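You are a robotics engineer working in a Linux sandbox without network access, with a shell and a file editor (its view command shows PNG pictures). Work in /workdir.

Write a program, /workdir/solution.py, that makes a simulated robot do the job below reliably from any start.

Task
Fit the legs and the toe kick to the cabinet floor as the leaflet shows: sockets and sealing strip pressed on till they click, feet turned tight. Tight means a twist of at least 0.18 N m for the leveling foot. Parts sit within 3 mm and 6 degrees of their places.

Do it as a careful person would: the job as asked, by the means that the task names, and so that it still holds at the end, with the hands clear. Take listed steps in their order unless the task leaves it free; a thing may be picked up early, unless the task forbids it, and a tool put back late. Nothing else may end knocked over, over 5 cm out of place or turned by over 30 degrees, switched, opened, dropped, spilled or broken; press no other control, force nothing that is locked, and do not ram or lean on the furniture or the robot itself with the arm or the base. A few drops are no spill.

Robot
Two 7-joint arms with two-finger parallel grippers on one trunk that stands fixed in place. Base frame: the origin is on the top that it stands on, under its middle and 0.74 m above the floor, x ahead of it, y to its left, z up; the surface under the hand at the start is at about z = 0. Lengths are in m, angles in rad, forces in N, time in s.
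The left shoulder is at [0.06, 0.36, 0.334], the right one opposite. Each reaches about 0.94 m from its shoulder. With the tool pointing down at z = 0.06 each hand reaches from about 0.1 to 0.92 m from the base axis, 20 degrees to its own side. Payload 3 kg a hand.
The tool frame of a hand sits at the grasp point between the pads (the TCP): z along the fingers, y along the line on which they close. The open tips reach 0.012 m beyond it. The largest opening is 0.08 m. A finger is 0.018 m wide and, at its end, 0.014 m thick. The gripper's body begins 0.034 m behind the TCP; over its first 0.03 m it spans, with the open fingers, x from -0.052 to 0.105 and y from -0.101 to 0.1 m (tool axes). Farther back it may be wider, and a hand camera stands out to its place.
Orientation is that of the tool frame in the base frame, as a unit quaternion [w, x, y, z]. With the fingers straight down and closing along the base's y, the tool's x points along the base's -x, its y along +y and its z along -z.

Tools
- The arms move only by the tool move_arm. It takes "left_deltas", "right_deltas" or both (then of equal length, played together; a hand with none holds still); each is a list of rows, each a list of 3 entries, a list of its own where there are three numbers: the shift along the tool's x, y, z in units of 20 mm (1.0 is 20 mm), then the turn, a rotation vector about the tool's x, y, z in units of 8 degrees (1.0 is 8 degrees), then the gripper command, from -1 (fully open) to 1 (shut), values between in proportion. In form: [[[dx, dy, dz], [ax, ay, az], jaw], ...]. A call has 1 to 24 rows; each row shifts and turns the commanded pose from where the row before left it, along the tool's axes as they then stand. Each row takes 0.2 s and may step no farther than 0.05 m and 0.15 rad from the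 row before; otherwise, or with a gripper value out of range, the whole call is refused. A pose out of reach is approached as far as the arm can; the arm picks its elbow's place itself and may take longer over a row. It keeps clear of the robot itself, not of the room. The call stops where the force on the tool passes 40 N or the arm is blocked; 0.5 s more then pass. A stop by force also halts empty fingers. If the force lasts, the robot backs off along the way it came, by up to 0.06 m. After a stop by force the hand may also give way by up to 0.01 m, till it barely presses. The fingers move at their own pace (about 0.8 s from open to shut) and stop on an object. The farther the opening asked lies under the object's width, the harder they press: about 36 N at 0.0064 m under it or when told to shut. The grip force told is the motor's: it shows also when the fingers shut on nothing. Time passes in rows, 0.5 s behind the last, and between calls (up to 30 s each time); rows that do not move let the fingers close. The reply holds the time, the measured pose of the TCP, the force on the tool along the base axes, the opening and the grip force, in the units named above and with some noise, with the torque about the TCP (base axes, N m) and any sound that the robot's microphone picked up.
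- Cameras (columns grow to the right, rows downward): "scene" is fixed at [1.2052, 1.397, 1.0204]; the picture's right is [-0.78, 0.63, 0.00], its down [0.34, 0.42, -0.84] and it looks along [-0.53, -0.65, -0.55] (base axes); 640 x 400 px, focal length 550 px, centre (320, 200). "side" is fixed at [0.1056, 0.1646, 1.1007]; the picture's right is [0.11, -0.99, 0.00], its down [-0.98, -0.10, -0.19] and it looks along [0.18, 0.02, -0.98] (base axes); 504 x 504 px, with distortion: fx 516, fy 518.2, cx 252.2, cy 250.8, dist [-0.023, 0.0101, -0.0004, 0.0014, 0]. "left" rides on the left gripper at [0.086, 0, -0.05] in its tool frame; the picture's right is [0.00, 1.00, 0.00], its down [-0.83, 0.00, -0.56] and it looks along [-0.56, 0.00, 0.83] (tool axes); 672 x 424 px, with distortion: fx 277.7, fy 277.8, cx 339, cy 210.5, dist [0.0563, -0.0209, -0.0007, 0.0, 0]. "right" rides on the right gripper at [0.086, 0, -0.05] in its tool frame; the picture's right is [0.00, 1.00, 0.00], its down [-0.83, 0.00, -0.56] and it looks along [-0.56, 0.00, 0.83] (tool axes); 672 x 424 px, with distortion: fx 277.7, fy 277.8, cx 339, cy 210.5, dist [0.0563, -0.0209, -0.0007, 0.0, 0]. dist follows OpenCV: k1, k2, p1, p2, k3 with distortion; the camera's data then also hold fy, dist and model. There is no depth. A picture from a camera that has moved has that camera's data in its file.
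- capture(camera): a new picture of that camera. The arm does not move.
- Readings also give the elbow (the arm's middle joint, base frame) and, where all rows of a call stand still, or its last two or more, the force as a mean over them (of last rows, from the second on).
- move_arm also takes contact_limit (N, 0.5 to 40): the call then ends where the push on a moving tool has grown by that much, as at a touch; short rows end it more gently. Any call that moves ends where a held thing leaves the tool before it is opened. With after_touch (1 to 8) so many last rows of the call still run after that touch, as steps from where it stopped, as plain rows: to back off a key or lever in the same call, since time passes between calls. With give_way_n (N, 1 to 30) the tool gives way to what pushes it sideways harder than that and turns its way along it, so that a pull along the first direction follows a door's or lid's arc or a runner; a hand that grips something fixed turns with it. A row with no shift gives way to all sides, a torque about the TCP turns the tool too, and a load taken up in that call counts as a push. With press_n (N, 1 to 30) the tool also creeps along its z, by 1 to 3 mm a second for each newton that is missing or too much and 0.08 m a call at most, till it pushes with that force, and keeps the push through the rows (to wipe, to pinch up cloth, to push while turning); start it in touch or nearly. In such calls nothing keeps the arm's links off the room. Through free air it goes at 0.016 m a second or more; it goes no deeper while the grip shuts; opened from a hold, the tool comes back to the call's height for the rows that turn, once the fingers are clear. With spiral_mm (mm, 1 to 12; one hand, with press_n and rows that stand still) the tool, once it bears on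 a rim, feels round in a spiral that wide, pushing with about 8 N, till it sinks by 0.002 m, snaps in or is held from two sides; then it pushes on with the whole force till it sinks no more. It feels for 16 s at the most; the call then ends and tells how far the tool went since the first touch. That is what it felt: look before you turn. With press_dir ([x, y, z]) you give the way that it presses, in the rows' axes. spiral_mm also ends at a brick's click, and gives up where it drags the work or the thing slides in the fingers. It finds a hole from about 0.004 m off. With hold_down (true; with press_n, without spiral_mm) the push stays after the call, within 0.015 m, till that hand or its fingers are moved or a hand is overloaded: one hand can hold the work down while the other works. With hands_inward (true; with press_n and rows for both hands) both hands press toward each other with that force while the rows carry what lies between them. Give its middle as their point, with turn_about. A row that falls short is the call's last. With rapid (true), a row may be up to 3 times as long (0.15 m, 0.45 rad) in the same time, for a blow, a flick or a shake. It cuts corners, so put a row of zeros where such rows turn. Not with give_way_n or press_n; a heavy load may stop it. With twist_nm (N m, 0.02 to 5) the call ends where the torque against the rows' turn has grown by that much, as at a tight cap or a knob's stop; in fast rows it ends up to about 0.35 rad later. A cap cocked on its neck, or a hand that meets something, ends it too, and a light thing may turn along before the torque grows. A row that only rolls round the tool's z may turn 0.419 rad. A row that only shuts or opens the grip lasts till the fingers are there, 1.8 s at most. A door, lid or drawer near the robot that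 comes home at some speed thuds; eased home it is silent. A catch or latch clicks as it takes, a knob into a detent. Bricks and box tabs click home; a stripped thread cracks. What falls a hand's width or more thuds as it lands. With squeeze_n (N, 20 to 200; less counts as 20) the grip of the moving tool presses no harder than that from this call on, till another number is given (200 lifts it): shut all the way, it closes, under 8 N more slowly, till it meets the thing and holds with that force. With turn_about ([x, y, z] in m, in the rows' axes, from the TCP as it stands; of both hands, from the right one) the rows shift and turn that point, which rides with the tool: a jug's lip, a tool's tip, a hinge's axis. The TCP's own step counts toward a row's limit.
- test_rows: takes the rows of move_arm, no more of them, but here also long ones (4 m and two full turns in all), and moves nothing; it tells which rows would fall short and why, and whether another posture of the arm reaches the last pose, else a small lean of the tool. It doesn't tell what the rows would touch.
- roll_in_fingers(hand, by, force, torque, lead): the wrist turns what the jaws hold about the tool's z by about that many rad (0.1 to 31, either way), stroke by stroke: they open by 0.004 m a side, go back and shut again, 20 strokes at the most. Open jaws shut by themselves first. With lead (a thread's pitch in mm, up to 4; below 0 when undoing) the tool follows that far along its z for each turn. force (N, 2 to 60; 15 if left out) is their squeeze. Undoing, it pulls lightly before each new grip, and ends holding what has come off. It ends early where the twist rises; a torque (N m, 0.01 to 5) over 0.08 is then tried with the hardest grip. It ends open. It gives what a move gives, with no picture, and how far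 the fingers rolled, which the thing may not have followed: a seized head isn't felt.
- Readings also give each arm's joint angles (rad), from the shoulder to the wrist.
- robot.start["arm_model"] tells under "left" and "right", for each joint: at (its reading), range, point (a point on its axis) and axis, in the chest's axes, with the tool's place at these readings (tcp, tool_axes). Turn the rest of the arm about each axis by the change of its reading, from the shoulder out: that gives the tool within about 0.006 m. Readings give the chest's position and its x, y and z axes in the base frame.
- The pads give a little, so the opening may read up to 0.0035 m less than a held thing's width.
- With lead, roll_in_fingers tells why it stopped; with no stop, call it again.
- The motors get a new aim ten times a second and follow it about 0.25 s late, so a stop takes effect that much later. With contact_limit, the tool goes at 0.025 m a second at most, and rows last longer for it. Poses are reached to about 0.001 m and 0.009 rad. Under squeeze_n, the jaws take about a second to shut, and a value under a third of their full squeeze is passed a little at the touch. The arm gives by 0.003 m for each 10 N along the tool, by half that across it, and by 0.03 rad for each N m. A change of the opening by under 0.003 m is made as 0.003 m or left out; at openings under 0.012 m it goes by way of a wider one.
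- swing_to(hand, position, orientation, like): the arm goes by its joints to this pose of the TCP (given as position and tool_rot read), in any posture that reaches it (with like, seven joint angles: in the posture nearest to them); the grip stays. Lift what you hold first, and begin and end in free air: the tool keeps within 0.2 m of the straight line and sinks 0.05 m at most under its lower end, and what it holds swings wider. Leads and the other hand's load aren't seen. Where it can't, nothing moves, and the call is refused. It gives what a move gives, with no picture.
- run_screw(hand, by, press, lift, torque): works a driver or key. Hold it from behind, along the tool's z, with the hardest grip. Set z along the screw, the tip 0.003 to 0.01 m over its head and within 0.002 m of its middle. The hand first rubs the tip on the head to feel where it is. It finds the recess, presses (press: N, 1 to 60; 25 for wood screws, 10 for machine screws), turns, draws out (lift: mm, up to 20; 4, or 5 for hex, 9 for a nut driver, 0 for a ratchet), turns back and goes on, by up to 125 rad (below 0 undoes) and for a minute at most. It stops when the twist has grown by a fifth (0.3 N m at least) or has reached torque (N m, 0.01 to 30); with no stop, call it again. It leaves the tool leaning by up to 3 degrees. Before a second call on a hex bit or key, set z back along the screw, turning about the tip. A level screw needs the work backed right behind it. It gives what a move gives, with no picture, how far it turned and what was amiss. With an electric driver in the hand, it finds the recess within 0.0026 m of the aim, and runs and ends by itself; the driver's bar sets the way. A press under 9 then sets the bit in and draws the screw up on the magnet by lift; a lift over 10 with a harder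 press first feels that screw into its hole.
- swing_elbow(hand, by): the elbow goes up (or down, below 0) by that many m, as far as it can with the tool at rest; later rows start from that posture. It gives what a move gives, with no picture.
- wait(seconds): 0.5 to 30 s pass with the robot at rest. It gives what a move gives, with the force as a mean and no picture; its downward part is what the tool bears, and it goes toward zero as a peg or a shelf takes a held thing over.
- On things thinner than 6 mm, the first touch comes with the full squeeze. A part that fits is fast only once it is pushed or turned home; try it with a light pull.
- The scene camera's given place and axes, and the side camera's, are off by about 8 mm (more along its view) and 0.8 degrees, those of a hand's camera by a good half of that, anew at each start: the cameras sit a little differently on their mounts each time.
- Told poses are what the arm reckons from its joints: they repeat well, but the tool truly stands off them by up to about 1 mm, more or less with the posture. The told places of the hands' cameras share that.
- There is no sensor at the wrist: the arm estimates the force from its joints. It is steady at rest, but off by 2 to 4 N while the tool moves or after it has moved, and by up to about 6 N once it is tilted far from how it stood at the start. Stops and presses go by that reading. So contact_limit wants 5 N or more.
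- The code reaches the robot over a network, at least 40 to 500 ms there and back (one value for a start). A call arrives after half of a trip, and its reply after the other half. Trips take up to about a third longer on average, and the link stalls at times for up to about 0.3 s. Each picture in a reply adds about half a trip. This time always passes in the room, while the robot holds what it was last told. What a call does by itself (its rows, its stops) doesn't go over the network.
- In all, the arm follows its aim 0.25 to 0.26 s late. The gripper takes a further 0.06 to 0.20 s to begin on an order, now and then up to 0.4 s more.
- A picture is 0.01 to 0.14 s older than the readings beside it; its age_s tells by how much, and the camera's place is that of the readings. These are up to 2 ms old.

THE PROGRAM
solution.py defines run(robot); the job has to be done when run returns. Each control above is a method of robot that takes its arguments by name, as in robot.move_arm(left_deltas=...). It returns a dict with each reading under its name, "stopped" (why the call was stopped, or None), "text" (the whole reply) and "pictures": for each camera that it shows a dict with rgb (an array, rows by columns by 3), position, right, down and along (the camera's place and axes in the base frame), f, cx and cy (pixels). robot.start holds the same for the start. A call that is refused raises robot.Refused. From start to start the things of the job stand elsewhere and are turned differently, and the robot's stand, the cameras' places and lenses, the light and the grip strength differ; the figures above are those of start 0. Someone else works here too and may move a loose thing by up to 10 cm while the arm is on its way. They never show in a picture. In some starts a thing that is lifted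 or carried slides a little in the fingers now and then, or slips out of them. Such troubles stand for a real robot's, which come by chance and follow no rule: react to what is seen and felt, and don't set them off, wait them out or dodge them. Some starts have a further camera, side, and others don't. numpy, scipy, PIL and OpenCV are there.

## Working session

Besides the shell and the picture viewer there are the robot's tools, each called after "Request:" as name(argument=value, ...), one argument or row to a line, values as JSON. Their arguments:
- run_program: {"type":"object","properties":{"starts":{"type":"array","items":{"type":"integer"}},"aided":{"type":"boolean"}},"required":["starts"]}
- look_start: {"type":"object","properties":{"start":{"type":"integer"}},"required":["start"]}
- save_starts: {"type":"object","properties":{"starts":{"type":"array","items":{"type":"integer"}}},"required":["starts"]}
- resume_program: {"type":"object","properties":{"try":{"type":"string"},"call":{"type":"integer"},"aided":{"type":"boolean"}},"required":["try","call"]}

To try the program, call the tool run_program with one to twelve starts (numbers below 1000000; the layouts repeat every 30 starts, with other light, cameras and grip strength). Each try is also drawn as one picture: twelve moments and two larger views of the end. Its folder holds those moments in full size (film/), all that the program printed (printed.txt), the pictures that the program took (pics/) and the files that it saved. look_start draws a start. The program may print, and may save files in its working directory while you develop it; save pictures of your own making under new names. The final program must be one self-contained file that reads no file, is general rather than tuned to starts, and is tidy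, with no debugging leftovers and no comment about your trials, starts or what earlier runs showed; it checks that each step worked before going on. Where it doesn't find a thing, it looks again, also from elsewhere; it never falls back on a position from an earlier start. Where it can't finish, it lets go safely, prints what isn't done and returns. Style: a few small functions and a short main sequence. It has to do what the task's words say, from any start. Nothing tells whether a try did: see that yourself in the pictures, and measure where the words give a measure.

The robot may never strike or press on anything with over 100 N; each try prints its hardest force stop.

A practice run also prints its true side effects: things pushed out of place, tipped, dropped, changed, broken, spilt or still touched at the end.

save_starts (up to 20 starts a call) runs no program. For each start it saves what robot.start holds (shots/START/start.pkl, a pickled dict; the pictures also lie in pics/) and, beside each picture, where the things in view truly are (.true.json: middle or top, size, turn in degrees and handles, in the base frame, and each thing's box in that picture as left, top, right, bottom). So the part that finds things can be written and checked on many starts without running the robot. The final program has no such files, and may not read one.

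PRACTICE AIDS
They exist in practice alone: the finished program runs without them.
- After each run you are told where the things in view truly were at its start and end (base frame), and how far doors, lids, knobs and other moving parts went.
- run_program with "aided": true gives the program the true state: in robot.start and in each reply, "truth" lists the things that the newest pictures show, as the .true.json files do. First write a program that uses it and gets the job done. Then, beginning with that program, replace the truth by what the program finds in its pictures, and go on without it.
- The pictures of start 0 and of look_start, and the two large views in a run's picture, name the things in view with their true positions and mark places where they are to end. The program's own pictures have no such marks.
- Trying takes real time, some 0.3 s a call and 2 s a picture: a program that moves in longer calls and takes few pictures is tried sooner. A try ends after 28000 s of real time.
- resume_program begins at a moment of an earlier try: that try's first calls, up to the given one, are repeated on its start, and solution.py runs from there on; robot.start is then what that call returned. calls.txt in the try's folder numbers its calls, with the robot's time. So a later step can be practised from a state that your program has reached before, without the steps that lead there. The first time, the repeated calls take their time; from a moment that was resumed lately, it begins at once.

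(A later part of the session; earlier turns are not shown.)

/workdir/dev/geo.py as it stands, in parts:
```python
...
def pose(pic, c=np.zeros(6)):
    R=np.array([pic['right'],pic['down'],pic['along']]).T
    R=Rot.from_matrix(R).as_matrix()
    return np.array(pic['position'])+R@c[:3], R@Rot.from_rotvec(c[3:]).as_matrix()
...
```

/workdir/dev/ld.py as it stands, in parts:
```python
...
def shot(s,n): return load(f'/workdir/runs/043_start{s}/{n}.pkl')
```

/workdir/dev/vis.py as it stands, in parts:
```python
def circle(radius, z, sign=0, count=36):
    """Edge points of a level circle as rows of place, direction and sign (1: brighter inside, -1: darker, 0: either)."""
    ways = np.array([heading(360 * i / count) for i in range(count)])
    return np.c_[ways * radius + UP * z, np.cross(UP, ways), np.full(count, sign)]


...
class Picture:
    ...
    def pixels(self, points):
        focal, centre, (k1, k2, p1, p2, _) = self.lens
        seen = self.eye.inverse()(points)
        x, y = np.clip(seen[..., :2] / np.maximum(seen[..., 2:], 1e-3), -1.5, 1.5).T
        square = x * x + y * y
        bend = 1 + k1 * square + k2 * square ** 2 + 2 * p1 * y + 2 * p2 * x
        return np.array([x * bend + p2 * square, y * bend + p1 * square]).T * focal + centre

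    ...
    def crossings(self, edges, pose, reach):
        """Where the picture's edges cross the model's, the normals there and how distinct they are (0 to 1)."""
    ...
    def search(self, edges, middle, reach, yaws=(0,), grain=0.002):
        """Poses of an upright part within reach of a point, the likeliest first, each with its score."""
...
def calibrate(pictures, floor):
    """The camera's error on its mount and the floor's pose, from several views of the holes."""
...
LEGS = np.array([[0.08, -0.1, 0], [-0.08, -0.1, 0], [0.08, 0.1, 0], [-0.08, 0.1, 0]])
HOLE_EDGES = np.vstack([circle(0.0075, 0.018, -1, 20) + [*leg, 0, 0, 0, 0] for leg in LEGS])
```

```bash
cd /workdir/dev; cat ld.py v1.py dbg.py c1.py mont.py
```

```text
import pickle,glob,time,sys
exec(open('/workdir/dev/core.py').read().split('class Arm')[0]); exec(open('/workdir/dev/vis.py').read())
np.set_printoptions(precision=2,suppress=True,linewidth=200)
import geo
def load(f): return pickle.load(open(f,'rb'))
STARTS=[1,3,5,7,9,10,14,16,17,19]
def shot(s,n): return load(f'/workdir/runs/043_start{s}/{n}.pkl')
from ld import *
cal={}
for s in STARTS:
  for a in 'LR':
    t=time.time()
    P=[Picture(shot(s,f'{a}c{i}')) for i in range(6)]
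    first=Picture(shot(s,'LA')) if a=='L' else P[0]
    f=first.search(HOLE_EDGES,np.array([0.35,0.2,0]),0.15,range(-90,90,2),0.003)
    t1=time.time()-t
    m,floor,share=calibrate(P,f[0][0]); cal[s,a]=m
    print(s,a,'%.2f %.2f'%(f[0][1],f[1][1]),f[0][0].place*1000,m*1000,floor.place*1000,'%.2f %.2f t %.1f %.1f'%(floor.yaw,share,t1,time.time()-t))
pickle.dump(cal,open('cal.pkl','wb'))
import pickle
np.set_printoptions(precision=3,suppress=True,linewidth=200)
HOLES=np.array([[0.4232,0.2952,0],[0.4232,0.0952,0],[0.2632,0.2952,0],[0.2632,0.0952,0]])
OFF=np.array([0.0003,0.0012,0])
def show(a,tag):
    extra=[l[:150] for l in a.reply['text'].split('\n') if not l.startswith(('left_','right_','chest','clock','left joints','right joints','stops so far'))]
    print(tag,'t%d'%a.reply['clock'],'p',np.round(a.place*1000,1),'e',np.round((a.place-a.aim)*1000,1),'f',a.force,'tq',a.torque,'o',a.opening,extra or '')
def snap(a,name,cam=None):
    cam=cam or a.side; r=a.robot.capture(camera=cam); pic=dict(r['pictures'][cam]); pic.update(tp=a.place,tR=a.axes,truth=r.get('truth'),o=a.opening)
    pickle.dump(pic,open(name+'.pkl','wb')); return pic
def things(a,name,cam='side'):
    return [t for t in a.robot.capture(camera=cam)['truth'] if t['name']==name]
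def truth(a,*names,cam='side'):
    T=a.robot.capture(camera=cam)['truth']
    for n in names: print('    ',n,[(t['centre'],t['yaw'],t['tilt'],t['foot_top_z']) for t in T if t['name']==n])
def rel(R,h,cam='side'):
    r=R.robot.capture(camera=cam); o={}
    for n in ('leveling foot','leg tube','toe kick clip','leg socket'):
        o[n]=sorted([t for t in r['truth'] if t['name']==n] or [dict(centre=[0,0],yaw=0,tilt=-1,foot_top_z=0)],key=lambda t:np.linalg.norm(np.array(t['centre'])[:2]-h[:2]))[0]
    f,t,c,s=o.values()
    print('  rel',(f['yaw']-t['yaw'])%360,'ft',f['yaw'],f['foot_top_z'],'tu',t['yaw'],t['tilt'],'cl',c['yaw'],'so',s['yaw'],s['tilt'],'|',np.round(R.place*1000,1),R.force,R.torque)
def arms(robot):
    st=robot.start
    if 'arm_model' not in st or 'left_position' not in st:
        S=pickle.loads(MODEL); st.update(robot.wait(seconds=0.5)); st['arm_model']=S
    return Arm(robot,'left'),Arm(robot,'right')
MODEL=b'\x80\x04\x95\xad\x06\x00\x00\x00\x00\x00\x00}\x94(\x8c\x04left\x94}\x94(\x8c\x02at\x94]\x94(G\xbf\xe0y\xd0\xa6v \xefG\xbf\xd4 \xee\x8d\x10\xf5\x1bG?\xa2\x95\xe9\xe1\xb0\x89\xa0G@\x04\xb4)\x9d\x88;\xa3G?\x8c\xf5n\xac\x86\x05hG?\xeb\xc7\xb8\x90\xd5\xa5\xb9G\xbf\xdfi\x1au\xcd\x0b\xb7e\x8c\x05range\x94]\x94(]\x94(G\xc0\x06\xe6\x12\x83\x90B\xd9G@\x06\xe6\x12\x83\x90B\xd9e]\x94(G\xbf\xfb\xa5e\x7f\xb6\x99\x85G?\xfb\xa5e\x7f\xb6\x99\x85e]\x94(G\xc0\x06\xe6\x12\x83\x90B\xd9G@\x06\xe6\x12\x83\x90B\xd9e]\x94(G?\xba\xce\xee\x0f<\xb3\xe5G@\x08K\x82\x7f\xa1\xa0\xcfe]\x94(G\xc0\x06\xe6\x12\x83\x90B\xd9G@\x06\xe6\x12\x83\x90B\xd9e]\x94(G\xbf\xe2nC\xaay\xbb\xaeG@\x08\xfe=\x1c\xc1\x00\xe7e]\x94(G\xc0\r.\x92O"}\x03G@\x00\x9d\x92\xb7\xfe\x08\xafee\x8c\x05point\x94]\x94(]\x94(G?\xae\xb8Q\xeb\x85\x1e\xb8G?\xd7\n=p\xa3\xd7\nG\x00\x00\x00\x00\x00\x00\x00\x00e]\x94(G?\xae\xb8Q\xeb\x85\x1e\xb8G?\xd7\n=p\xa3\xd7\nG\x00\x00\x00\x00\x00\x00\x00\x00e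]\x94(G\xbf\x99\xb3\xd0|\x84\xb5\xddG?\xd3\xf6+j\xe7\xd5gG?\xd3;dZ\x1c\xac\x08e]\x94(G?\xa6\xd5\xcf\xaa\xcd\x9e\x84G?\xd6C\xfe\\\x91\xd1NG?\xd4\xdd/\x1a\x9f\xbewe]\x94(G?\xd6s\x81\xd7\xdb\xf4\x88G?\xe0PH\x16\xf0\x06\x8eG?\xc2\x05\xbc\x01\xa3n/e]\x94(G?\xd6s\x81\xd7\xdb\xf4\x88G?\xe0PH\x16\xf0\x06\x8eG?\xc2\x05\xbc\x01\xa3n/e]\x94(G?\xdbj\xe7\xd5f\xcfBG?\xe1\xa3n.\xb1\xc43G?\xa1N;\xcd5\xa8Xee\x8c\x04axis\x94]\x94(]\x94(G\x00\x00\x00\x00\x00\x00\x00\x00G\x00\x00\x00\x00\x00\x00\x00\x00G\xbf\xf0\x00\x00\x00\x00\x00\x00e]\x94(G\xbf\xdf\x85\x1e\xb8Q\xeb\x85G?\xeb\xd9\x7fb\xb6\xae}G\x00\x00\x00\x00\x00\x00\x00\x00e]\x94(G?\xd1:\x92\xa3\x05S&G?\xc3~\x90\xff\x97$tG\xbf\xeen\x97\x8dO\xdf;e]\x94(G\xbf\xdd\x94\xafO\r\x84MG?\xec_\xd8\xad\xab\x9fVG?\x86\xf0\x06\x8d\xb8\xba\xc7e]\x94(G\xbf\xe5\x8b\xacq\x0c\xb2\x96G\xbf\xd6\xfb~\x90\xff\x97$G?\xe4\xae}Vl\xf4\x1fe]\x94(G\xbf\xde\x17\xc1\xbd\xa5\x11\x9dG?\xec=p\xa3\xd7\n=G?@bM\xd2\xf1\xa9\xfce]\x94(G?3\xa9*0U2aG\xbf:6\xe2\xeb\x1cC-G?\xf0\x00\x00\x00\x00\x00\x00ee\x8c\x06slides\x94]\x94(\x89\x89\x89\x89\x89\x89\x89e\x8c\x03tcp\x94]\x94(G?\xdbj\xe7\xd5f\xcfBG?\xe1\xa3n.\xb1\xc43G\xbf\xb0\xf2{\xb2\xfe\xc5me\x8c\ttool_axes\x94]\x94(]\x94(G\xbf\xf0\x00\x00\x00\x00\x00\x00G?UL\x98_\x06\xf6\x94G?3\xa9*0U2ae]\x94(G?UL\x98_\x06\xf6\x94G?\xf0\x00\x00\x00\x00\x00\x00G?:6\xe2\xeb\x1cC-e]\x94(G\xbf3\xa9*0U2aG?:6\xe2\xeb\x1cC-G\xbf\xf0\x00\x00\x00\x00\x00\x00eeu\x8c\x05right\x94}\x94(h\x03]\x94(G?\xe5\xc2ej\xbd\xe3\xfcG?\xdb\x08\x1c.3\xef\xf2G?\xb3\x08\x9a\x02u%FG?\xf9Fs\x81\xd7\xdb\xf5G\xbf\xa0\xfaX\xf7\x12\x1a\xb5G?\xf2?\x14\x12\x05\xbc\x02G?\xe8f\xa5P\x87\x01\x11eh\x05]\x94(]\x94(G\xc0\x06\xe6\x12\x83\x90B\xd9G@\x06\xe6\x12\x83\x90B\xd9e]\x94(G\xbf\xfb\xa5e\x7f\xb6\x99\x85G?\xfb\xa5e\x7f\xb6\x99\x85e]\x94(G\xc0\x06\xe6\x12\x83\x90B\xd9G@\x06\xe6\x12\x83\x90B\xd9e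]\x94(G?\xba\xce\xee\x0f<\xb3\xe5G@\x08K\x82\x7f\xa1\xa0\xcfe]\x94(G\xc0\x06\xe6\x12\x83\x90B\xd9G@\x06\xe6\x12\x83\x90B\xd9e]\x94(G\xbf\xe2nC\xaay\xbb\xaeG@\x08\xfe=\x1c\xc1\x00\xe7e]\x94(G\xc0\r.\x92O"}\x03G@\x00\x9d\x92\xb7\xfe\x08\xafeeh\x0e]\x94(]\x94(G?\xae\xb8Q\xeb\x85\x1e\xb8G\xbf\xd7\n=p\xa3\xd7\nG\x00\x00\x00\x00\x00\x00\x00\x00e]\x94(G?\xae\xb8Q\xeb\x85\x1e\xb8G\xbf\xd7\n=p\xa3\xd7\nG\x00\x00\x00\x00\x00\x00\x00\x00e]\x94(G?\xc4\x91\xd1N;\xcd6G\xbf\xd1\xd4\x95\x18*\x991G?\xd2s\x81\xd7\xdb\xf4\x88e]\x94(G?\xcb\x8b\xacq\x0c\xb2\x96G\xbf\xcd\x01:\x92\xa3\x05SG?\xd0I\xba^5?}e]\x94(G?\xdf\xa7\x86\xc2&\x80\x9dG?\xa2n\x97\x8dO\xdf;G?\xc5\xae\xe61\xf8\xa0\x90e]\x94(G?\xdf\xa7\x86\xc2&\x80\x9dG?\xa2n\x97\x8dO\xdf;G?\xc5\xae\xe61\xf8\xa0\x90e]\x94(G?\xe1\xdd\x97\xf6+j\xe8G?\xb8\xc7\xe2\x82@\xb7\x80G?\xb0\x00\x00\x00\x00\x00\x00eeh\x17]\x94(]\x94(G\x00\x00\x00\x00\x00\x00\x00\x00G\x00\x00\x00\x00\x00\x00\x00\x00G?\xf0\x00\x00\x00\x00\x00\x00e]\x94(G\xbf\xe4\x1f!-w1\x90G?\xe8\xe2\x19e+\xd3\xc3G\x00\x00\x00\x00\x00\x00\x00\x00e]\x94(G?\xd4e\x94\xafO\r\x84G?\xd0\x7f\xcb\x92:)\xc7G?\xed/\xecV\xd5\xcf\xabe]\x94(G\xbf\xe5\xc0\x1a6\xe2\xeb\x1cG?\xe7s\xea\xb3g\xa0\xf9G?\x9f!-w1\x8f\xc5e]\x94(G?\xe5\x0c\xb2\x95\xe9\xe1\xb1G?\xe4\x13\xa9*0U2G\xbf\xda\xac\xd9\xe8>B[e]\x94(G\xbf\xe6\x15L\x98_\x06\xf7G?\xe7(\x8c\xe7\x03\xaf\xb8G?*6\xe2\xeb\x1cC-e]\x94(G?*6\xe2\xeb\x1cC-G?@bM\xd2\xf1\xa9\xfcG\xbf\xf0\x00\x00\x00\x00\x00\x00eeh ]\x94(\x89\x89\x89\x89\x89\x89\x89eh"]\x94(G?\xe1\xdd\x97\xf6+j\xe8G?\xb8\xcep:\xfb~\x91G\xbf\xa3333333eh$]\x94(]\x94(G\xbf\xf0\x00\x00\x00\x00\x00\x00G?PbM\xd2\xf1\xa9\xfcG\xbf*6\xe2\xeb\x1cC-e]\x94(G?PbM\xd2\xf1\xa9\xfcG?\xf0\x00\x00\x00\x00\x00\x00G?@bM\xd2\xf1\xa9\xfce]\x94(G?*6\xe2\xeb\x1cC-G?@bM\xd2\xf1\xa9\xfcG\xbf\xf0\x00\x00\x00\x00\x00\x00eeuu.'
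def view(a,target,dist,yaw,lean,name):
    D=facing(yaw,lean); sight=D@np.array([-0.42,0,0.907])
    p=np.array(target)-dist*sight-D@np.array([0.086,0,-0.05])
    j,room=a.posture(p,D)
    if room<0.02: print('unreach',name,p,room); return
    high(a); a.swing(at(p,max(p[2],0.22)),D)
    if p[2]<0.22: a.move(p)
    return snap(a,name)
def high(a):
    if a.aim[2]<0.22: a.move(at(a.aim,0.22))
def hover(a,p,opts,name,zs):
    for yaw,lean in opts:
        D=facing(yaw,lean)
        if min(a.posture(np.array(at(p,z)),D)[1] for z in (0.22,zs[-1]))>0.05: break
    else: print('no hover',name,p); return
    high(a); a.swing(at(p,0.22),D)
    for k,z in enumerate(zs): a.move(at(p,z),step=0.02); pic=snap(a,name+'_%d'%k)
    return pic
def run(robot):
    L,R=arms(robot)
    R.move(at(R.aim,0.34)); R.swing(np.array([0.35,-0.45,0.35]),facing(0))
    L.move(at(L.aim,0.32))
    view(L,[0.33,0.38,0],0.38,0,22,'LA'); T=view(L,[0.52,0.5,0],0.4,0,0,'LB')['truth']
    T+=view(L,[0.25,0.58,0],0.3,50,25,'LC')['truth']
    CAL=[(0.26,0,25),(0.24,0,0),(0.28,60,20),(0.28,-60,20),(0.27,-100,0),(0.27,80,0)]
    for i,(d,y,l) in enumerate(CAL): view(L,[0.345,0.195,0.018],d,y,l,'Lc%d'%i)
    hover(L,[0.39,0.46],[(90,0)],'sock',(0.13,0.09))
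    hover(L,[0.26,0.46],[(50,30)],'sockn',(0.11,))
    hover(L,[0.39,0.54],[(0,0)],'tube',(0.15,0.11))
    seen=[]
    for t in T:
        c=np.array(t['centre'])
        if t['name'] in('toe kick clip','vent grille') and all(np.linalg.norm(c-s)>0.02 for s in seen):
            seen.append(c); b=math.degrees(math.atan2(c[1]-0.36,c[0]-0.06))
            if t['name']=='vent grille': pic=hover(L,c-0.04*heading(t['yaw']),[(min(t['yaw'],0),0)],'grille',(0.2,0.16))
            else: pic=hover(L,c,[(b,0),(b,15),(b,30),(b,45)],'clip%d'%len(seen),(0.16,0.1))
            if pic: print(t['name'],t['centre'],t['yaw'],[(u['centre'],u['yaw']) for u in pic['truth'] if u['name']==t['name']])
    high(L); L.swing(np.array([0.1,0.8,0.35]),facing(85))
    view(R,[0.38,-0.08,0],0.36,0,15,'RA')
    for i,(d,y,l) in enumerate([(0.26,0,25),(0.24,30,0),(0.28,90,0),(0.28,-40,20),(0.27,170,0),(0.27,80,-20)]): view(R,[0.345,0.195,0.018],d,y,l,'Rc%d'%i)
    hover(R,[0.409,-0.06],[(90,12)],'foot',(0.16,0.11))
    hover(R,[0.307,-0.15],[(0,0)],'kick',(0.2,0.13))
    view(R,[0.38,-0.18,0.03],0.25,90,20,'RB'); view(R,[0.38,-0.18,0.03],0.25,-70,20,'RC')
import sys,pickle,numpy as np,cv2
def load(f):
    if f.endswith('.pkl'): return pickle.load(open(f,'rb'))['rgb']
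    return cv2.imread(f)[:,:,::-1]
if __name__=='__main__':
    out,cols,sc=sys.argv[1],int(sys.argv[2]),float(sys.argv[3])
    ims=[]
    for f in sys.argv[4:]:
        crop=None
        if ':' in f: f,c=f.split(':'); crop=list(map(int,c.split(',')))
        im=load(f)
        if crop: im=im[crop[1]:crop[3],crop[0]:crop[2]]
        g=float(__import__('os').environ.get('G',1))
        im=(255*(im/255.)**g).astype(np.uint8)
        im=cv2.resize(im,None,fx=sc,fy=sc,interpolation=cv2.INTER_CUBIC if sc>1 else cv2.INTER_AREA)
        im=np.ascontiguousarray(im); cv2.putText(im,f.split('/')[-1][:-4],(3,14),0,0.5,(255,255,0),1); ims.append(im)
    h=max(i.shape[0] for i in ims); w=max(i.shape[1] for i in ims)
    M=np.zeros((h*((len(ims)+cols-1)//cols),w*cols,3),np.uint8)
    for k,i in enumerate(ims): M[h*(k//cols):h*(k//cols)+i.shape[0],w*(k%cols):w*(k%cols)+i.shape[1]]=i
    cv2.imwrite(out,M[:,:,::-1])
```

```bash
cd /workdir/dev; cat f1.py; echo ------; cat f7.py; echo ------; cat k1.py; echo -----; cat k3.py; echo -----; cat g4.py; echo -----; cat s1.py; echo ----; cat s2.py
```

```text
PARK=np.array([0.26,0.66,0.22])
def sw(a,p,R):
    a.swing(p,R); e=a.place-p
    print('   sw',a.side,'t%.0f'%a.reply['clock'],np.round(e*1000,1),a.joints,np.round(a.joints-a.posture(p,R)[0],2))
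def foot(R,x,yaw,h):
    if x: p=np.array([x,-0.06,0.038])+OFF; D=facing(yaw,12); R.grip(0.064); sw(R,at(p,0.2),D); R.move(at(p,0.07)); R.move(p,step=0.01); R.grip(0); show(R,'grip'); R.move(at(p,0.2),step=0.02)
    sw(R,at(h,0.19),facing(0,12)); R.move(at(h,0.14)); R.move(at(h,0.125),step=0.003); show(R,'in'); R.grip(0.07); R.move(at(h,0.16)); R.grip(0.026)
    z=0.142
    sw(R,at(h,0.16),facing(200))
    for k in range(8):
        R.move(at(h,z+0.008)); R.move(at(h,z-0.003),step=0.004)
        R.roll(220,press_n=12)
        done=R.place[2]<0.132 and z-R.place[2]<0.001; z=R.place[2]
        R.move(R.aim+0.015*UP); R.aim,R.aim_axes=R.place,R.axes
        if done: rel(R,h); break
        R.roll(-220); R.move(at(h,z+0.01),facing(200))
def tighten(L,R,hl,yaw):
    h=hl+OFF; d=heading(yaw); H=facing(yaw,88); t=at(hl,0.08)+0.003*d
    T=lambda a: facing(yaw+a,-15)
    R.grip(0.07); R.move(at(h,0.19)); sw(R,at(h,0.19)-0.06*d,T(20))
    L.grip(0.07); L.move(at(t,0.2)+0.03*d,H); print(L.joints); L.move(t+0.012*d); L.move(t,step=0.004); L.grip(0); show(L,'hold')
    R.move(at(h,0.14)-0.006*d); R.move(at(h,0.115),step=0.01); R.grip(0); show(R,'top'); rel(R,h); t0=R.reply['left_torque'][2]
    for a in range(12,-30,-8):
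        R.move(R.aim,T(a)); tq=t0-R.reply['left_torque'][2]; print('   tq %.2f'%tq,end=''); rel(R,h)
        if tq>0.45: break
    R.grip(0.07); L.grip(0.07); R.move(at(h,0.14)-0.006*d); R.move(at(h,0.19)-0.06*d); print(R.joints); L.move(t+0.012*d); L.move(at(t,0.2)+0.03*d); L.move(PARK,facing(130,88)); sw(L,PARK,facing(130,88)); rel(R,h)
def run(robot):
    L,R=arms(robot)
    L.move(at(L.aim,0.28)); sw(L,PARK,facing(130,88))
    for x,yaw,k,hy in ((0.409,90,1,112),(0.255,90,3,68),(0.486,48,0,112),(0.332,90,2,75)):
        print('LEG',k); foot(R,x,yaw,HOLES[k]+OFF); tighten(L,R,HOLES[k],hy)
------
def run(robot):
    L,R=arms(robot); R.jaw=1-0.026/0.04; L.jaw=1.0
    h=HOLES[2]+OFF
    yaw=75; hl=HOLES[2]; d=heading(yaw); H=facing(yaw,88); t=at(hl,0.08)+0.003*d
    T=lambda a: facing(yaw+a,-15)
    R.grip(0.07); R.move(at(h,0.19)-0.06*d,T(35))
    R.move(at(h,0.14)-0.006*d); R.move(at(h,0.115),step=0.01); R.grip(0); show(R,'top'); rel(R,h); t0=R.reply['left_torque'][2]
    for a in range(27,-20,-8):
        R.move(R.aim,T(a)); tq=t0-R.reply['left_torque'][2]; print('   tq %.2f'%tq,end=''); rel(R,h)
        if tq>0.45: break
    R.grip(0.07); L.grip(0.07); R.move(at(h,0.14)-0.006*d); R.move(at(h,0.19)-0.06*d); print(R.joints); R.move(np.array([0.3,0.0,0.25])); L.move(t+0.012*d); L.move(at(t,0.2)+0.03*d); L.move(PARK,facing(130,88)); sw(L,PARK,facing(130,88)); rel(R,h)
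    sw(L,np.array([0.3,0.7,0.35]),facing(60,0))
    for i,(p,D) in enumerate((([0.45,0.195,0.2],facing(0,20)),([0.43,0.095,0.16],facing(180,10)),([0.43,0.295,0.16],facing(180,10)),([0.43,0.195,0.2],facing(180,20)))):
        try: sw(R,np.array(p),D); snap(R,'legs%d'%i)
        except Exception as e: print(e)
------
def tk(a,name='toe kick',cam='scene'):
    T=[t for t in a.robot.capture(camera=cam)['truth'] if t['name']==name]
    for t in T: print('    ',{k:v for k,v in t.items() if k not in('box','name')})
def run(robot):
    L,R=arms(robot); R.jaw=1-0.07/0.04
    p=np.array([0.38-0.073,-0.15,0.088])+OFF
    R.grip(0.04); sw(R,at(p,0.2),facing(0)); snap(R,'k_over'); tk(R); show(R,'over')
    R.move(at(p,0.11)); R.move(p,step=0.01); snap(R,'k_pre'); R.grip(0); show(R,'grip'); print(R.reply['right_finger_force']); snap(R,'k_grip'); tk(R)
    R.move(at(p,0.12),step=0.005); show(R,'lift'); snap(R,'k_lift'); tk(R)
    R.move(at(p,0.26),step=0.02); show(R,'lift'); snap(R,'k_high'); tk(R)
    R.note(robot.wait(seconds=10)); snap(R,'k_high2'); tk(R); snap(R,'k_scene','scene')
-----
def tk(a,name='toe kick',cam='scene'):
    T=[t for t in a.robot.capture(camera=cam)['truth'] if t['name'] in (name,'toe kick clip','leveling foot') and t['centre'][0]>0.4]
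    print('    ',[(t['centre'],t['yaw'],t['tilt']) for t in T])
def run(robot):
    L,R=arms(robot); R.jaw=1.0
    p=np.array([0.4232+0.0445,0.1952-0.073,0.106])+OFF
    sw(L,np.array([0.455,0.40,0.2]),facing(90,45)); L.move(np.array([0.455,0.385,0.12])); snap(L,'s0')
    for dx in (0,-0.001,-0.002,-0.003,-0.004,-0.002):
        R.move(at(p,0.148)+[dx,0,0]); show(R,'dx'); tk(R); snap(L,'sx%d'%(-dx*1000))
    for z in (0.138,0.134,0.13,0.127,0.124,0.115,0.108,0.105,0.103):
        ok=R.move(at(p,z)+[-0.002,0,0],step=0.003); show(R,'z%d'%(z*1000)); tk(R); snap(L,'sz%d'%(z*1000))
        if not ok or R.force[2]>8: break
-----
def tk(a,names=('toe kick','vent grille'),cam='scene'):
    T=[t for t in a.robot.capture(camera=cam)['truth'] if t['name'] in names]
    print('    ',[(t['centre'],t['yaw'],t['tilt'],t['foot_top_z']) for t in T])
def run(robot):
    L,R=arms(robot); L.jaw=1.0
    p=np.array([0.466,0.196,0.103]); D=facing(-90); L.swing(at(p,0.17),D)
    corner=np.array([0,0.0645,-0.038]); wall=np.array([0.466,0.196+0.0645,0.110])
    def go(dy,dz,tilt,step=0.003):
        T=spin([-math.radians(tilt),0,0]); ok=L.move(wall+[0,dy/1000,dz/1000]-T@corner,T@D,step=step); show(L,'c %.1f %.1f'%(dy,dz)); tk(L)
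    go(-2,9,3); go(-2,1,3); go(-2,-4,3); go(1.5,-4,3); snap(L,'g_c'); go(1.5,-6,0); go(0,-12,0); go(-0.5,-30,0); go(-0.5,-42,0); go(-0.5,-45,0); go(-0.5,-48,0); snap(L,'g_in')
    L.move(L.aim+0.002*UP); L.grip(0.024); L.move(at(L.aim,0.14),step=0.01); L.move(at(L.aim,0.2)); snap(L,'g_done'); tk(L); sw(L,np.array([0.35,0.6,0.3]),facing(0))
    s=np.array([0.38,-0.215,0.0])+OFF; R.grip(0.04); sw(R,at(s,0.2),facing(0,0)); snap(R,'s_top'); tk(R,('sealing strip',),'right')
    R.move(at(s,0.05)+[0.14,0,0],facing(0,0)); snap(R,'s_mid'); R.move(at(s,0.1)); sw(R,np.array([0.45,-0.215,0.2]),facing(180,30)); R.move(np.array([0.5,-0.215,0.06]),facing(180,0)); snap(R,'s_end'); R.move(np.array([0.52,-0.215,0.06]),facing(180,-25)); snap(R,'s_end2'); R.move(np.array([0.45,-0.215,0.2]),facing(180,0))
-----
def tk(a,names=('toe kick','sealing strip'),cam='scene'):
    T=[t for t in a.robot.capture(camera=cam)['truth'] if t['name'] in names]
    print('    ',[(t['centre'],t['yaw'],t['tilt'],t['foot_top_z']) for t in T])
def run(robot):
    L,R=arms(robot); R.jaw=0.0
    s=np.array([0.38,-0.215,0.025])+OFF; sw(R,at(s,0.2),facing(0,0)); R.move(at(s,0.06)); R.move(s,step=0.01); R.grip(0); show(R,'grip'); snap(R,'s_grip'); R.move(at(s,0.22),step=0.02); snap(R,'s_high'); tk(R)
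    D=facing(90); p=np.array([0.4663,0.196,0])+OFF; R.move(np.array([0.38,0.0,0.22]),D); sw(R,at(p,0.2),D)
    corner=np.array([0,-0.153,-0.013]); wall=at(p,0.110)+[0,-0.1525,0]
    def go(dy,dz,tilt,step=0.003):
        T=spin([math.radians(tilt),0,0]); ok=R.move(wall+[0,dy/1000,dz/1000]-T@corner,T@D,step=step); show(R,'c %.1f %.1f %.1f'%(dy,dz,tilt)); tk(R)
    go(-2.5,8,2,0.02); snap(R,'s_over'); go(-2.5,0,2); go(-2.5,-3,2); snap(R,'s_hook'); go(1,-3,2); snap(R,'s_pull'); go(1,-3,1); go(1,-3,0); go(-0.5,-5,0); go(-0.5,-7,0);  go(-0.5,-9,0); go(-0.5,-11,0); go(-0.5,-13,0); go(-0.5,-15,0); snap(R,'s_in')
----
def run(robot):
    L,R=arms(robot); R.jaw=1.0
    for k in range(6):
        R.move(R.aim-0.002*UP); show(R,'p')
        if 'heard' in R.reply['text'] or R.reply['stopped']: break
    R.move(R.aim+(0.008+0.002*k)*UP,step=0.004); show(R,'up'); R.aim=R.place; R.grip(0.022); R.move(at(R.aim,0.2)); snap(R,'done'); sw(R,np.array([0.35,-0.3,0.3]),facing(0)); truth(R,'sealing strip')
```

```bash
cd /workdir/dev; G=0.8 python3 mont.py /tmp/m.png 3 0.8 ../runs/043_start14/{LA,LB,LC,Lc0,Lc1,Lc2,Lc3,Lc4,Lc5,RA,RB,RC}.pkl; python3 -c "
from ld import *
for t in shot(14,'LB')['truth']: print(t)
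print(shot(14,'LB').keys())
"
```

```text
{'name': 'leg tube', 'centre': [0.26, 0.54, 0.038], 'size': [0.028, 0.028, 0.075], 'yaw': 0.0, 'tilt': 0, 'foot_top_z': [0.0, 0.075]}
{'name': 'leg tube', 'centre': [0.325, 0.54, 0.038], 'size': [0.028, 0.028, 0.075], 'yaw': 0.0, 'tilt': 0, 'foot_top_z': [0.0, 0.075]}
{'name': 'leg tube', 'centre': [0.39, 0.54, 0.038], 'size': [0.028, 0.028, 0.075], 'yaw': 0.0, 'tilt': 0, 'foot_top_z': [0.0, 0.075]}
{'name': 'leg tube', 'centre': [0.455, 0.54, 0.038], 'size': [0.028, 0.028, 0.075], 'yaw': 0.0, 'tilt': 0, 'foot_top_z': [0.0, 0.075]}
{'name': 'toe kick clip', 'centre': [0.265, 0.615, 0.012], 'size': [0.037, 0.056, 0.023], 'yaw': -84.0, 'tilt': 0, 'foot_top_z': [0.0, 0.023]}
{'name': 'toe kick clip', 'centre': [0.341, 0.626, 0.012], 'size': [0.037, 0.056, 0.023], 'yaw': -79.0, 'tilt': 0, 'foot_top_z': [0.0, 0.023]}
{'name': 'toe kick', 'centre': [0.38, -0.146, 0.046], 'size': [0.305, 0.02, 0.092], 'yaw': -180.0, 'tilt': 0, 'foot_top_z': [0.0, 0.092]}
{'name': 'vent grille', 'centre': [0.591, 0.566, 0.025], 'size': [0.14, 0.017, 0.051], 'yaw': 22.0, 'tilt': 0, 'foot_top_z': [0.0, 0.051]}
{'name': 'leg socket', 'centre': [0.26, 0.46, 0.023], 'size': [0.048, 0.048, 0.039], 'yaw': 0.0, 'tilt': 0, 'foot_top_z': [0.003, 0.042]}
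{'name': 'leveling foot', 'centre': [0.255, -0.06, 0.022], 'size': [0.054, 0.054, 0.037], 'yaw': 0.0, 'tilt': 0, 'foot_top_z': [0.003, 0.04]}
{'name': 'leg socket', 'centre': [0.325, 0.46, 0.023], 'size': [0.048, 0.048, 0.039], 'yaw': 0.0, 'tilt': 0, 'foot_top_z': [0.003, 0.042]}
{'name': 'leveling foot', 'centre': [0.332, -0.06, 0.022], 'size': [0.054, 0.054, 0.037], 'yaw': 0.0, 'tilt': 0, 'foot_top_z': [0.003, 0.04]}
{'name': 'leg socket', 'centre': [0.39, 0.46, 0.023], 'size': [0.048, 0.048, 0.039], 'yaw': 0.0, 'tilt': 0, 'foot_top_z': [0.003, 0.042]}
{'name': 'leveling foot', 'centre': [0.409, -0.06, 0.022], 'size': [0.054, 0.054, 0.037], 'yaw': 0.0, 'tilt': 0, 'foot_top_z': [0.003, 0.04]}
{'name': 'leg socket', 'centre': [0.455, 0.46, 0.023], 'size': [0.048, 0.048, 0.039], 'yaw': 0.0, 'tilt': 0, 'foot_top_z': [0.003, 0.042]}
{'name': 'leveling foot', 'centre': [0.486, -0.06, 0.022], 'size': [0.054, 0.054, 0.037], 'yaw': 0.0, 'tilt': 0, 'foot_top_z': [0.003, 0.04]}
dict_keys(['position', 'right', 'down', 'along', 'f', 'cx', 'cy', 'fy', 'dist', 'model', 'age_s', 'rgb', 'tp', 'tR', 'truth', 'o'])
```

View /tmp/m.png

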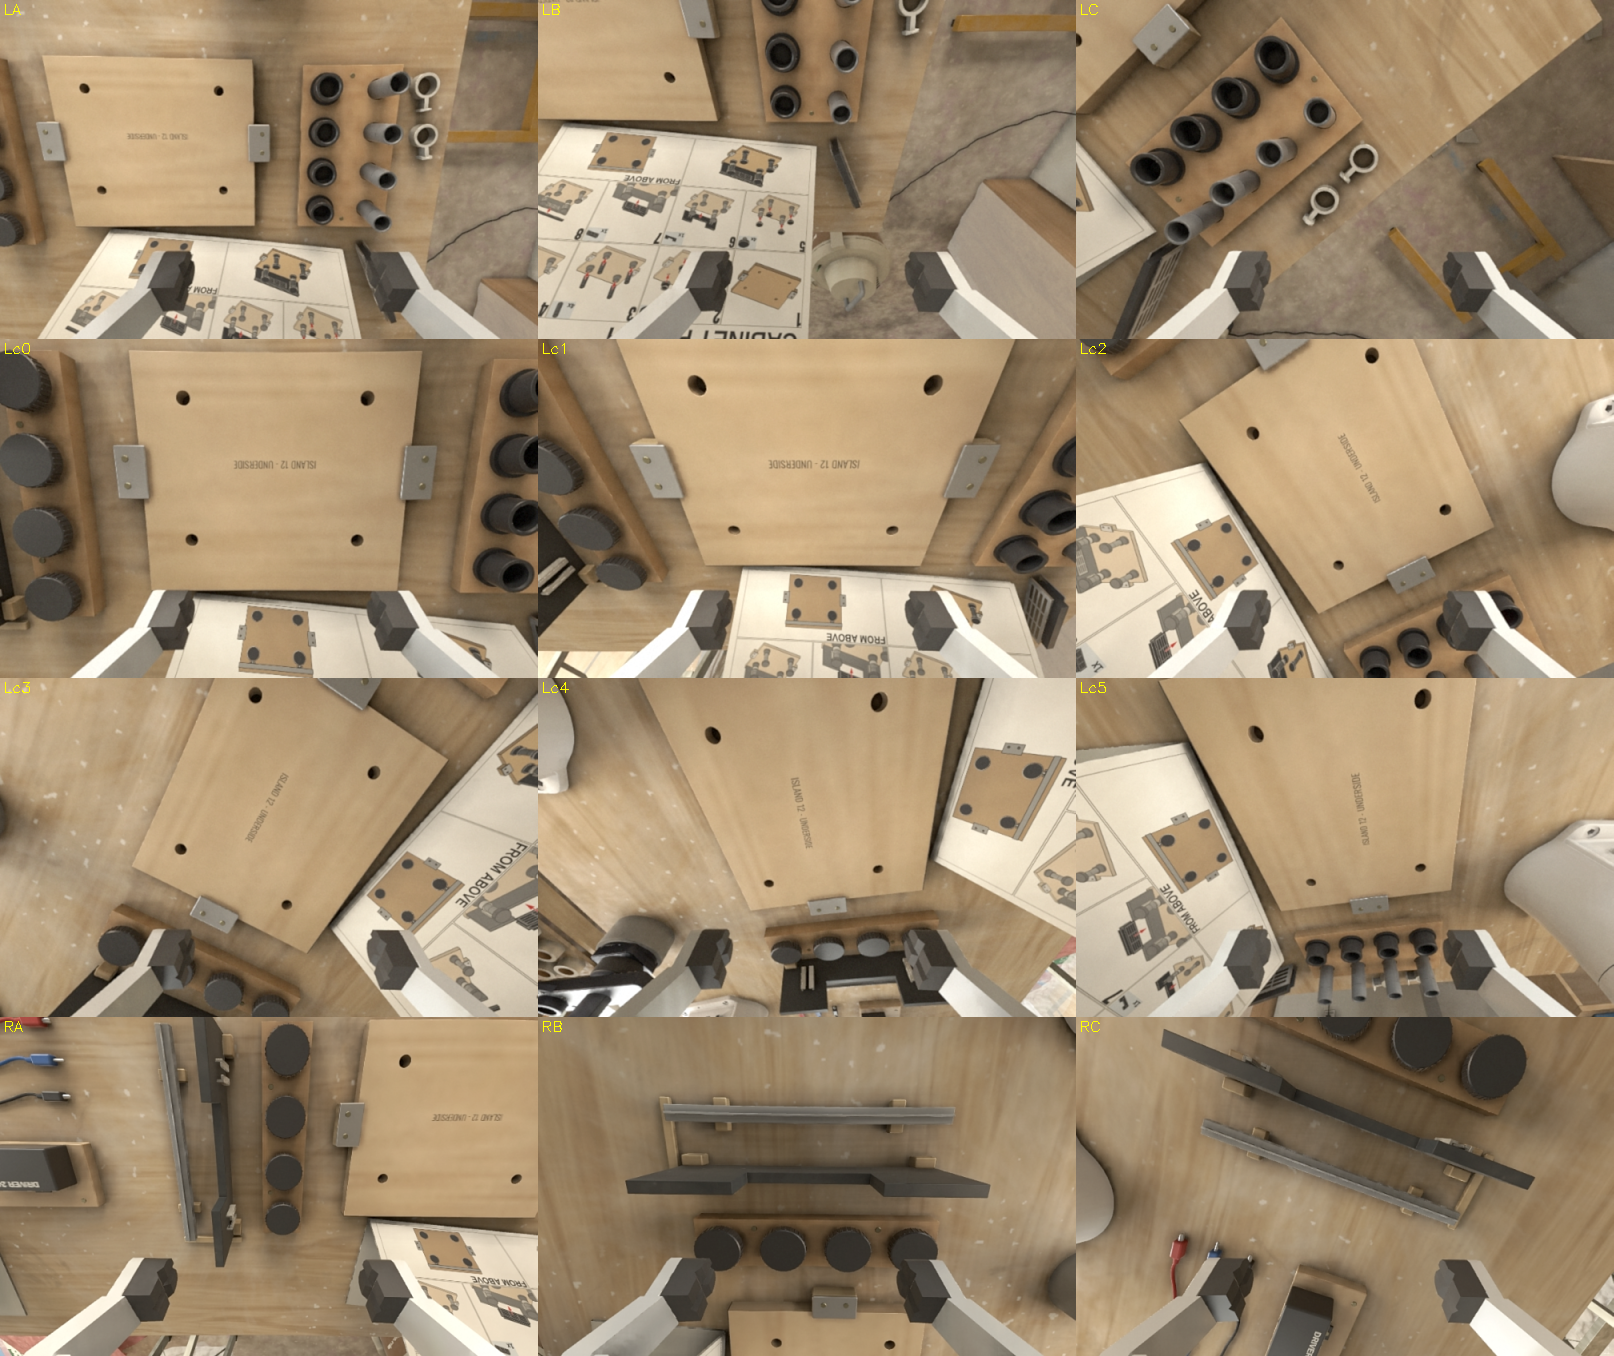

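```bash
cd /workdir/dev; cat > v2.py <<'E'
from ld import *
def centre(p,pose,leg):
    e=circle(0.0075,0.018,-1,20)+[*leg,0,0,0,0]
    px,n,w=p.crossings(e,pose,2.0); d=p.pixels(pose(e[:,:3]))
    if w.sum()<10: return [np.nan]*3
    A=np.c_[n,np.ones(len(n))]*w[:,None]; b=((px-d)*n).sum(1)*w
    return np.linalg.lstsq(A,b,rcond=None)[0]
for s in [1,3,14]:
  for a in 'LR':
    P=[Picture(shot(s,f'{a}c{i}')) for i in range(6)]
    f=P[0].search(HOLE_EDGES,np.array([0.35,0.2,0]),0.15,range(-90,90,2),0.003)
    m,floor,share=calibrate(P,f[0][0])
    print(s,a,m*1000,floor.place*1000,floor.yaw,share)
    for p in P: print('   ',np.array([centre(p,floor,l) for l in LEGS]).ravel())
E
python3 v2.py; python3 v1.py
```

```text
1 L [-2.1  -2.84 -6.69  1.81 -5.17 12.57] [342.1  196.75   0.11] -0.4857657555665159 1.0
    [-0.01  0.21  0.05  0.18  0.18  0.03  0.17  0.07  0.05 -0.11  0.28  0.04]
    [-0.17 -0.08  0.1   0.16 -0.06 -0.03  0.02  0.14  0.06  0.07  0.05 -0.12]
    [-0.02 -0.18  0.03  0.07 -0.22  0.09  0.17 -0.06  0.1   0.19 -0.41  0.09]
    [ 0.18  0.03  0.15 -0.06 -0.    0.14  0.22 -0.21  0.07  0.08 -0.09 -0.03]
    [-0.22 -0.19  0.12 -0.32 -0.18  0.19 -0.39  0.31  0.08 -0.09  0.22 -0.04]
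    [-0.06 -0.1  -0.01 -0.12 -0.09 -0.03 -0.2   0.06  0.07 -0.06  0.1  -0.01]
1 R [-2.27  2.04  3.23  1.48  5.66 -6.16] [342.87 194.87   0.01] -0.17739132896851972 0.95
    [-0.25 -0.13  0.13 -0.02  0.    0.12 -0.13 -0.1   0.02 -0.33 -0.02  0.  ]
    [-0.05  0.08  0.07   nan   nan   nan -0.15  0.17  0.13  0.07  0.   -0.04]
    [-0.05  0.27  0.    0.18  0.08  0.04 -0.09  0.12  0.11 -0.02  0.17  0.13]
    [ 0.01  0.1   0.14  0.07  0.01  0.12  0.22 -0.    0.07 -0.   -0.06  0.02]
    [-0.14 -0.12 -0.04 -0.17 -0.28  0.1   0.16  0.06  0.1   0.07 -0.36  0.1 ]
    [ 0.13  0.11 -0.04  0.32 -0.15 -0.08 -0.   -0.04  0.07  0.23 -0.03  0.14]
3 L [  0.43   2.66  -3.58  18.28  11.55 -14.83] [478.26 216.3    0.41] -65.23668138876224 0.3073585349018297
    [0.16 0.3  0.52  nan  nan  nan  nan  nan  nan  nan  nan  nan]
    [-0.   -0.46  0.52   nan   nan   nan   nan   nan   nan   nan   nan   nan]
    [ 0.29 -0.31  0.41   nan   nan   nan   nan   nan   nan -0.17  0.03  0.16]
    [-0.48  0.61  0.54   nan   nan   nan  0.08 -0.46 -0.47   nan   nan   nan]
    [-0.43  0.26  0.56   nan   nan   nan   nan   nan   nan   nan   nan   nan]
    [-0.12 -0.05  0.37   nan   nan   nan   nan   nan   nan  0.65  0.87  0.48]
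3 R [ 0.2   3.14  1.03  4.15  9.27 -3.44] [343.29 195.36   0.18] 0.5840711615653166 0.9125
    [-0.59 -0.5   0.3   0.06  0.04  0.23 -0.41  0.31  0.18 -0.43 -0.03  0.06]
    [ 0.11  0.02  0.14   nan   nan   nan  0.17  0.32  0.19  0.57 -0.1   0.1 ]
    [-0.19  0.22  0.15 -0.22  0.02  0.15 -0.26  0.25  0.18 -0.07 -0.1   0.25]
    [-0.37  0.03  0.26  0.17 -0.14  0.29  0.29  0.04  0.2  -0.17  0.07  0.17]
    [ 0.28 -0.09  0.18 -0.11 -0.35  0.24 -0.24 -0.07  0.13  0.07 -0.31  0.2 ]
    [ 0.58  0.26  0.04  1.16 -0.51  0.04  0.32  0.24  0.3   0.62 -0.21  0.28]
14 L [-4.35 -5.67 -2.68 -3.08  0.88 -1.13] [340.64 193.32  -0.39] -0.0828816859231883 0.9833333333333333
    [-0.2   0.25  0.25  0.13  0.23  0.17  0.04  0.31  0.21  0.02  0.3   0.15]
    [-0.01 -0.    0.18  0.22  0.13  0.15 -0.01  0.02  0.23 -0.17  0.15  0.06]
    [-0.21 -0.01  0.22 -0.3  -0.46  0.15  0.05 -0.02  0.23  0.18 -0.39  0.23]
    [ 0.2   0.09  0.29 -0.09 -0.03  0.18  0.25 -0.38  0.16  0.25 -0.25  0.14]
    [-0.16  0.01  0.3  -0.36  0.35  0.26 -0.41 -0.07  0.14 -0.2  -0.1   0.1 ]
    [ 0.52 -0.24  0.24  0.25 -0.21  0.13 -0.02 -0.27  0.27  0.08  0.1   0.21]
14 R [ 1.15  0.87  3.19  2.55  2.36 -8.37] [343.27 193.86  -0.59] -0.1339302050200936 0.9583333333333334
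    [-0.07  0.05  0.08  0.17 -0.01  0.02  0.08 -0.03  0.11  0.09  0.05  0.07]
    [ 0.03  0.09  0.06   nan   nan   nan -0.    0.05  0.16 -0.11 -0.   -0.01]
    [ 0.11 -0.12  0.05  0.16 -0.16 -0.02  0.11 -0.14  0.15  0.03 -0.12  0.11]
    [ 0.01  0.15  0.1  -0.11  0.01 -0.02  0.05 -0.16  0.04 -0.01  0.06  0.  ]
    [-0.09 -0.07 -0.02  0.04  0.13  0.09 -0.05  0.09  0.01 -0.13  0.06  0.16]
    [ 0.04 -0.01  0.05 -0.22  0.11 -0.15 -0.23 -0.11  0.1  -0.14  0.01  0.12]
1 L 0.96 0.64 [347. 203.   0.] [-2.1  -2.84 -6.69  1.8  -5.16 12.53] [342.1  196.76   0.11] -0.48 1.00 t 0.3 0.5
1 R 0.96 0.64 [341. 197.   0.] [-2.27  2.04  3.23  1.48  5.66 -6.16] [342.87 194.87   0.01] -0.18 0.95 t 0.3 0.4
3 L 0.81 0.62 [344. 200.   0.] [  2.88  -3.99 -11.53  -4.3   -1.06  -2.77] [341.56 196.83  -1.07] -0.20 1.00 t 0.2 0.3
3 R 0.98 0.62 [341. 191.   0.] [ 0.2   3.14  1.03  4.15  9.27 -3.44] [343.29 195.36   0.18] 0.58 0.91 t 0.3 0.3
5 L 0.96 0.58 [338. 194.   0.] [  1.63  -3.07   7.21 -16.29  -3.05  -3.7 ] [342.55 196.94  -0.04] 0.43 0.90 t 0.3 0.4
5 R 0.98 0.64 [335. 200.   0.] [-4.21  4.07  3.64 -2.89 -1.05  4.21] [341.71 195.94   0.02] 0.14 0.94 t 0.3 0.4
7 L 0.98 0.65 [344. 194.   0.] [ 0.03 -2.71 -2.34 -3.99  5.24 -0.15] [342.21 194.05  -0.88] 0.10 0.99 t 0.3 0.4
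7 R 0.99 0.63 [347. 185.   0.] [ 7.21 -4.22 -0.74 -2.77  2.98  1.65] [343.52 194.11   0.07] -0.07 0.96 t 0.3 0.4
9 L 0.97 0.65 [344. 197.   0.] [-1.89 -1.98  4.23 -0.46 -7.88  8.6 ] [340.98 195.11  -0.59] -0.11 0.99 t 0.4 0.5
9 R 0.95 0.75 [338. 197.   0.] [-0.68  2.88  6.74 -3.33 -6.82  7.46] [342.09 194.16  -0.72] -0.21 0.94 t 0.3 0.5
10 L 0.90 0.64 [341. 191.   0.] [ 0.73  1.43 13.88 -0.52 -9.31 -4.07] [344.23 194.32  -0.53] 0.01 0.91 t 0.4 0.5
10 R 0.97 0.57 [344. 191.   0.] [ 3.24 -1.54  3.74  0.15  8.6  -0.88] [343.63 195.91   0.4 ] 0.04 0.96 t 0.3 0.4
14 L 0.98 0.62 [344. 197.   0.] [-4.33 -5.69 -2.65 -3.15  0.75 -0.93] [340.64 193.31  -0.41] -0.09 0.99 t 0.3 0.5
14 R 0.96 0.63 [341. 191.   0.] [ 1.15  0.87  3.19  2.55  2.36 -8.37] [343.27 193.86  -0.59] -0.13 0.96 t 0.3 0.4
16 L 0.92 0.64 [344. 200.   0.] [ -1.42   0.43  -7.85  -1.98   7.19 -16.71] [344.63 195.08  -0.77] 1.18 0.99 t 0.3 0.5
16 R 0.93 0.62 [347. 197.   0.] [-0.55 -5.76 -4.46 -3.24  1.07 -2.41] [342.68 195.27  -0.45] 0.00 0.95 t 0.3 0.4
17 L 0.85 0.63 [344. 188.   0.] [-3.97 -4.91  9.11 -0.68  9.72  4.35] [342.65 194.11  -0.89] -0.46 0.98 t 0.3 0.4
17 R 0.98 0.65 [344. 197.   0.] [-2.23 -1.85  0.12  1.33 -0.24 -1.3 ] [342.89 194.28  -0.67] -0.25 0.96 t 0.3 0.4
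19 L 0.93 0.62 [350. 203.   0.] [-3.46 -1.53 -6.86 12.1  -4.36 -2.41] [342.65 193.57  -1.46] 0.15 0.94 t 0.3 0.4
19 R 0.96 0.58 [341. 197.   0.] [ 0.39  1.    4.3  -3.33 -4.2   5.21] [343.69 195.26   0.86] 0.11 0.94 t 0.3 0.4
```

```bash
cd /workdir/dev; G=0.75 python3 mont.py /tmp/m.png 3 0.95 ../runs/043_start3/{sock_0,tube_0,clip1_1}.pkl ../runs/043_start10/{sock_1,tube_1,grille_1}.pkl ../runs/043_start17/{foot_1,kick_0,clip2_0}.pkl
```

```text
(no output)
```

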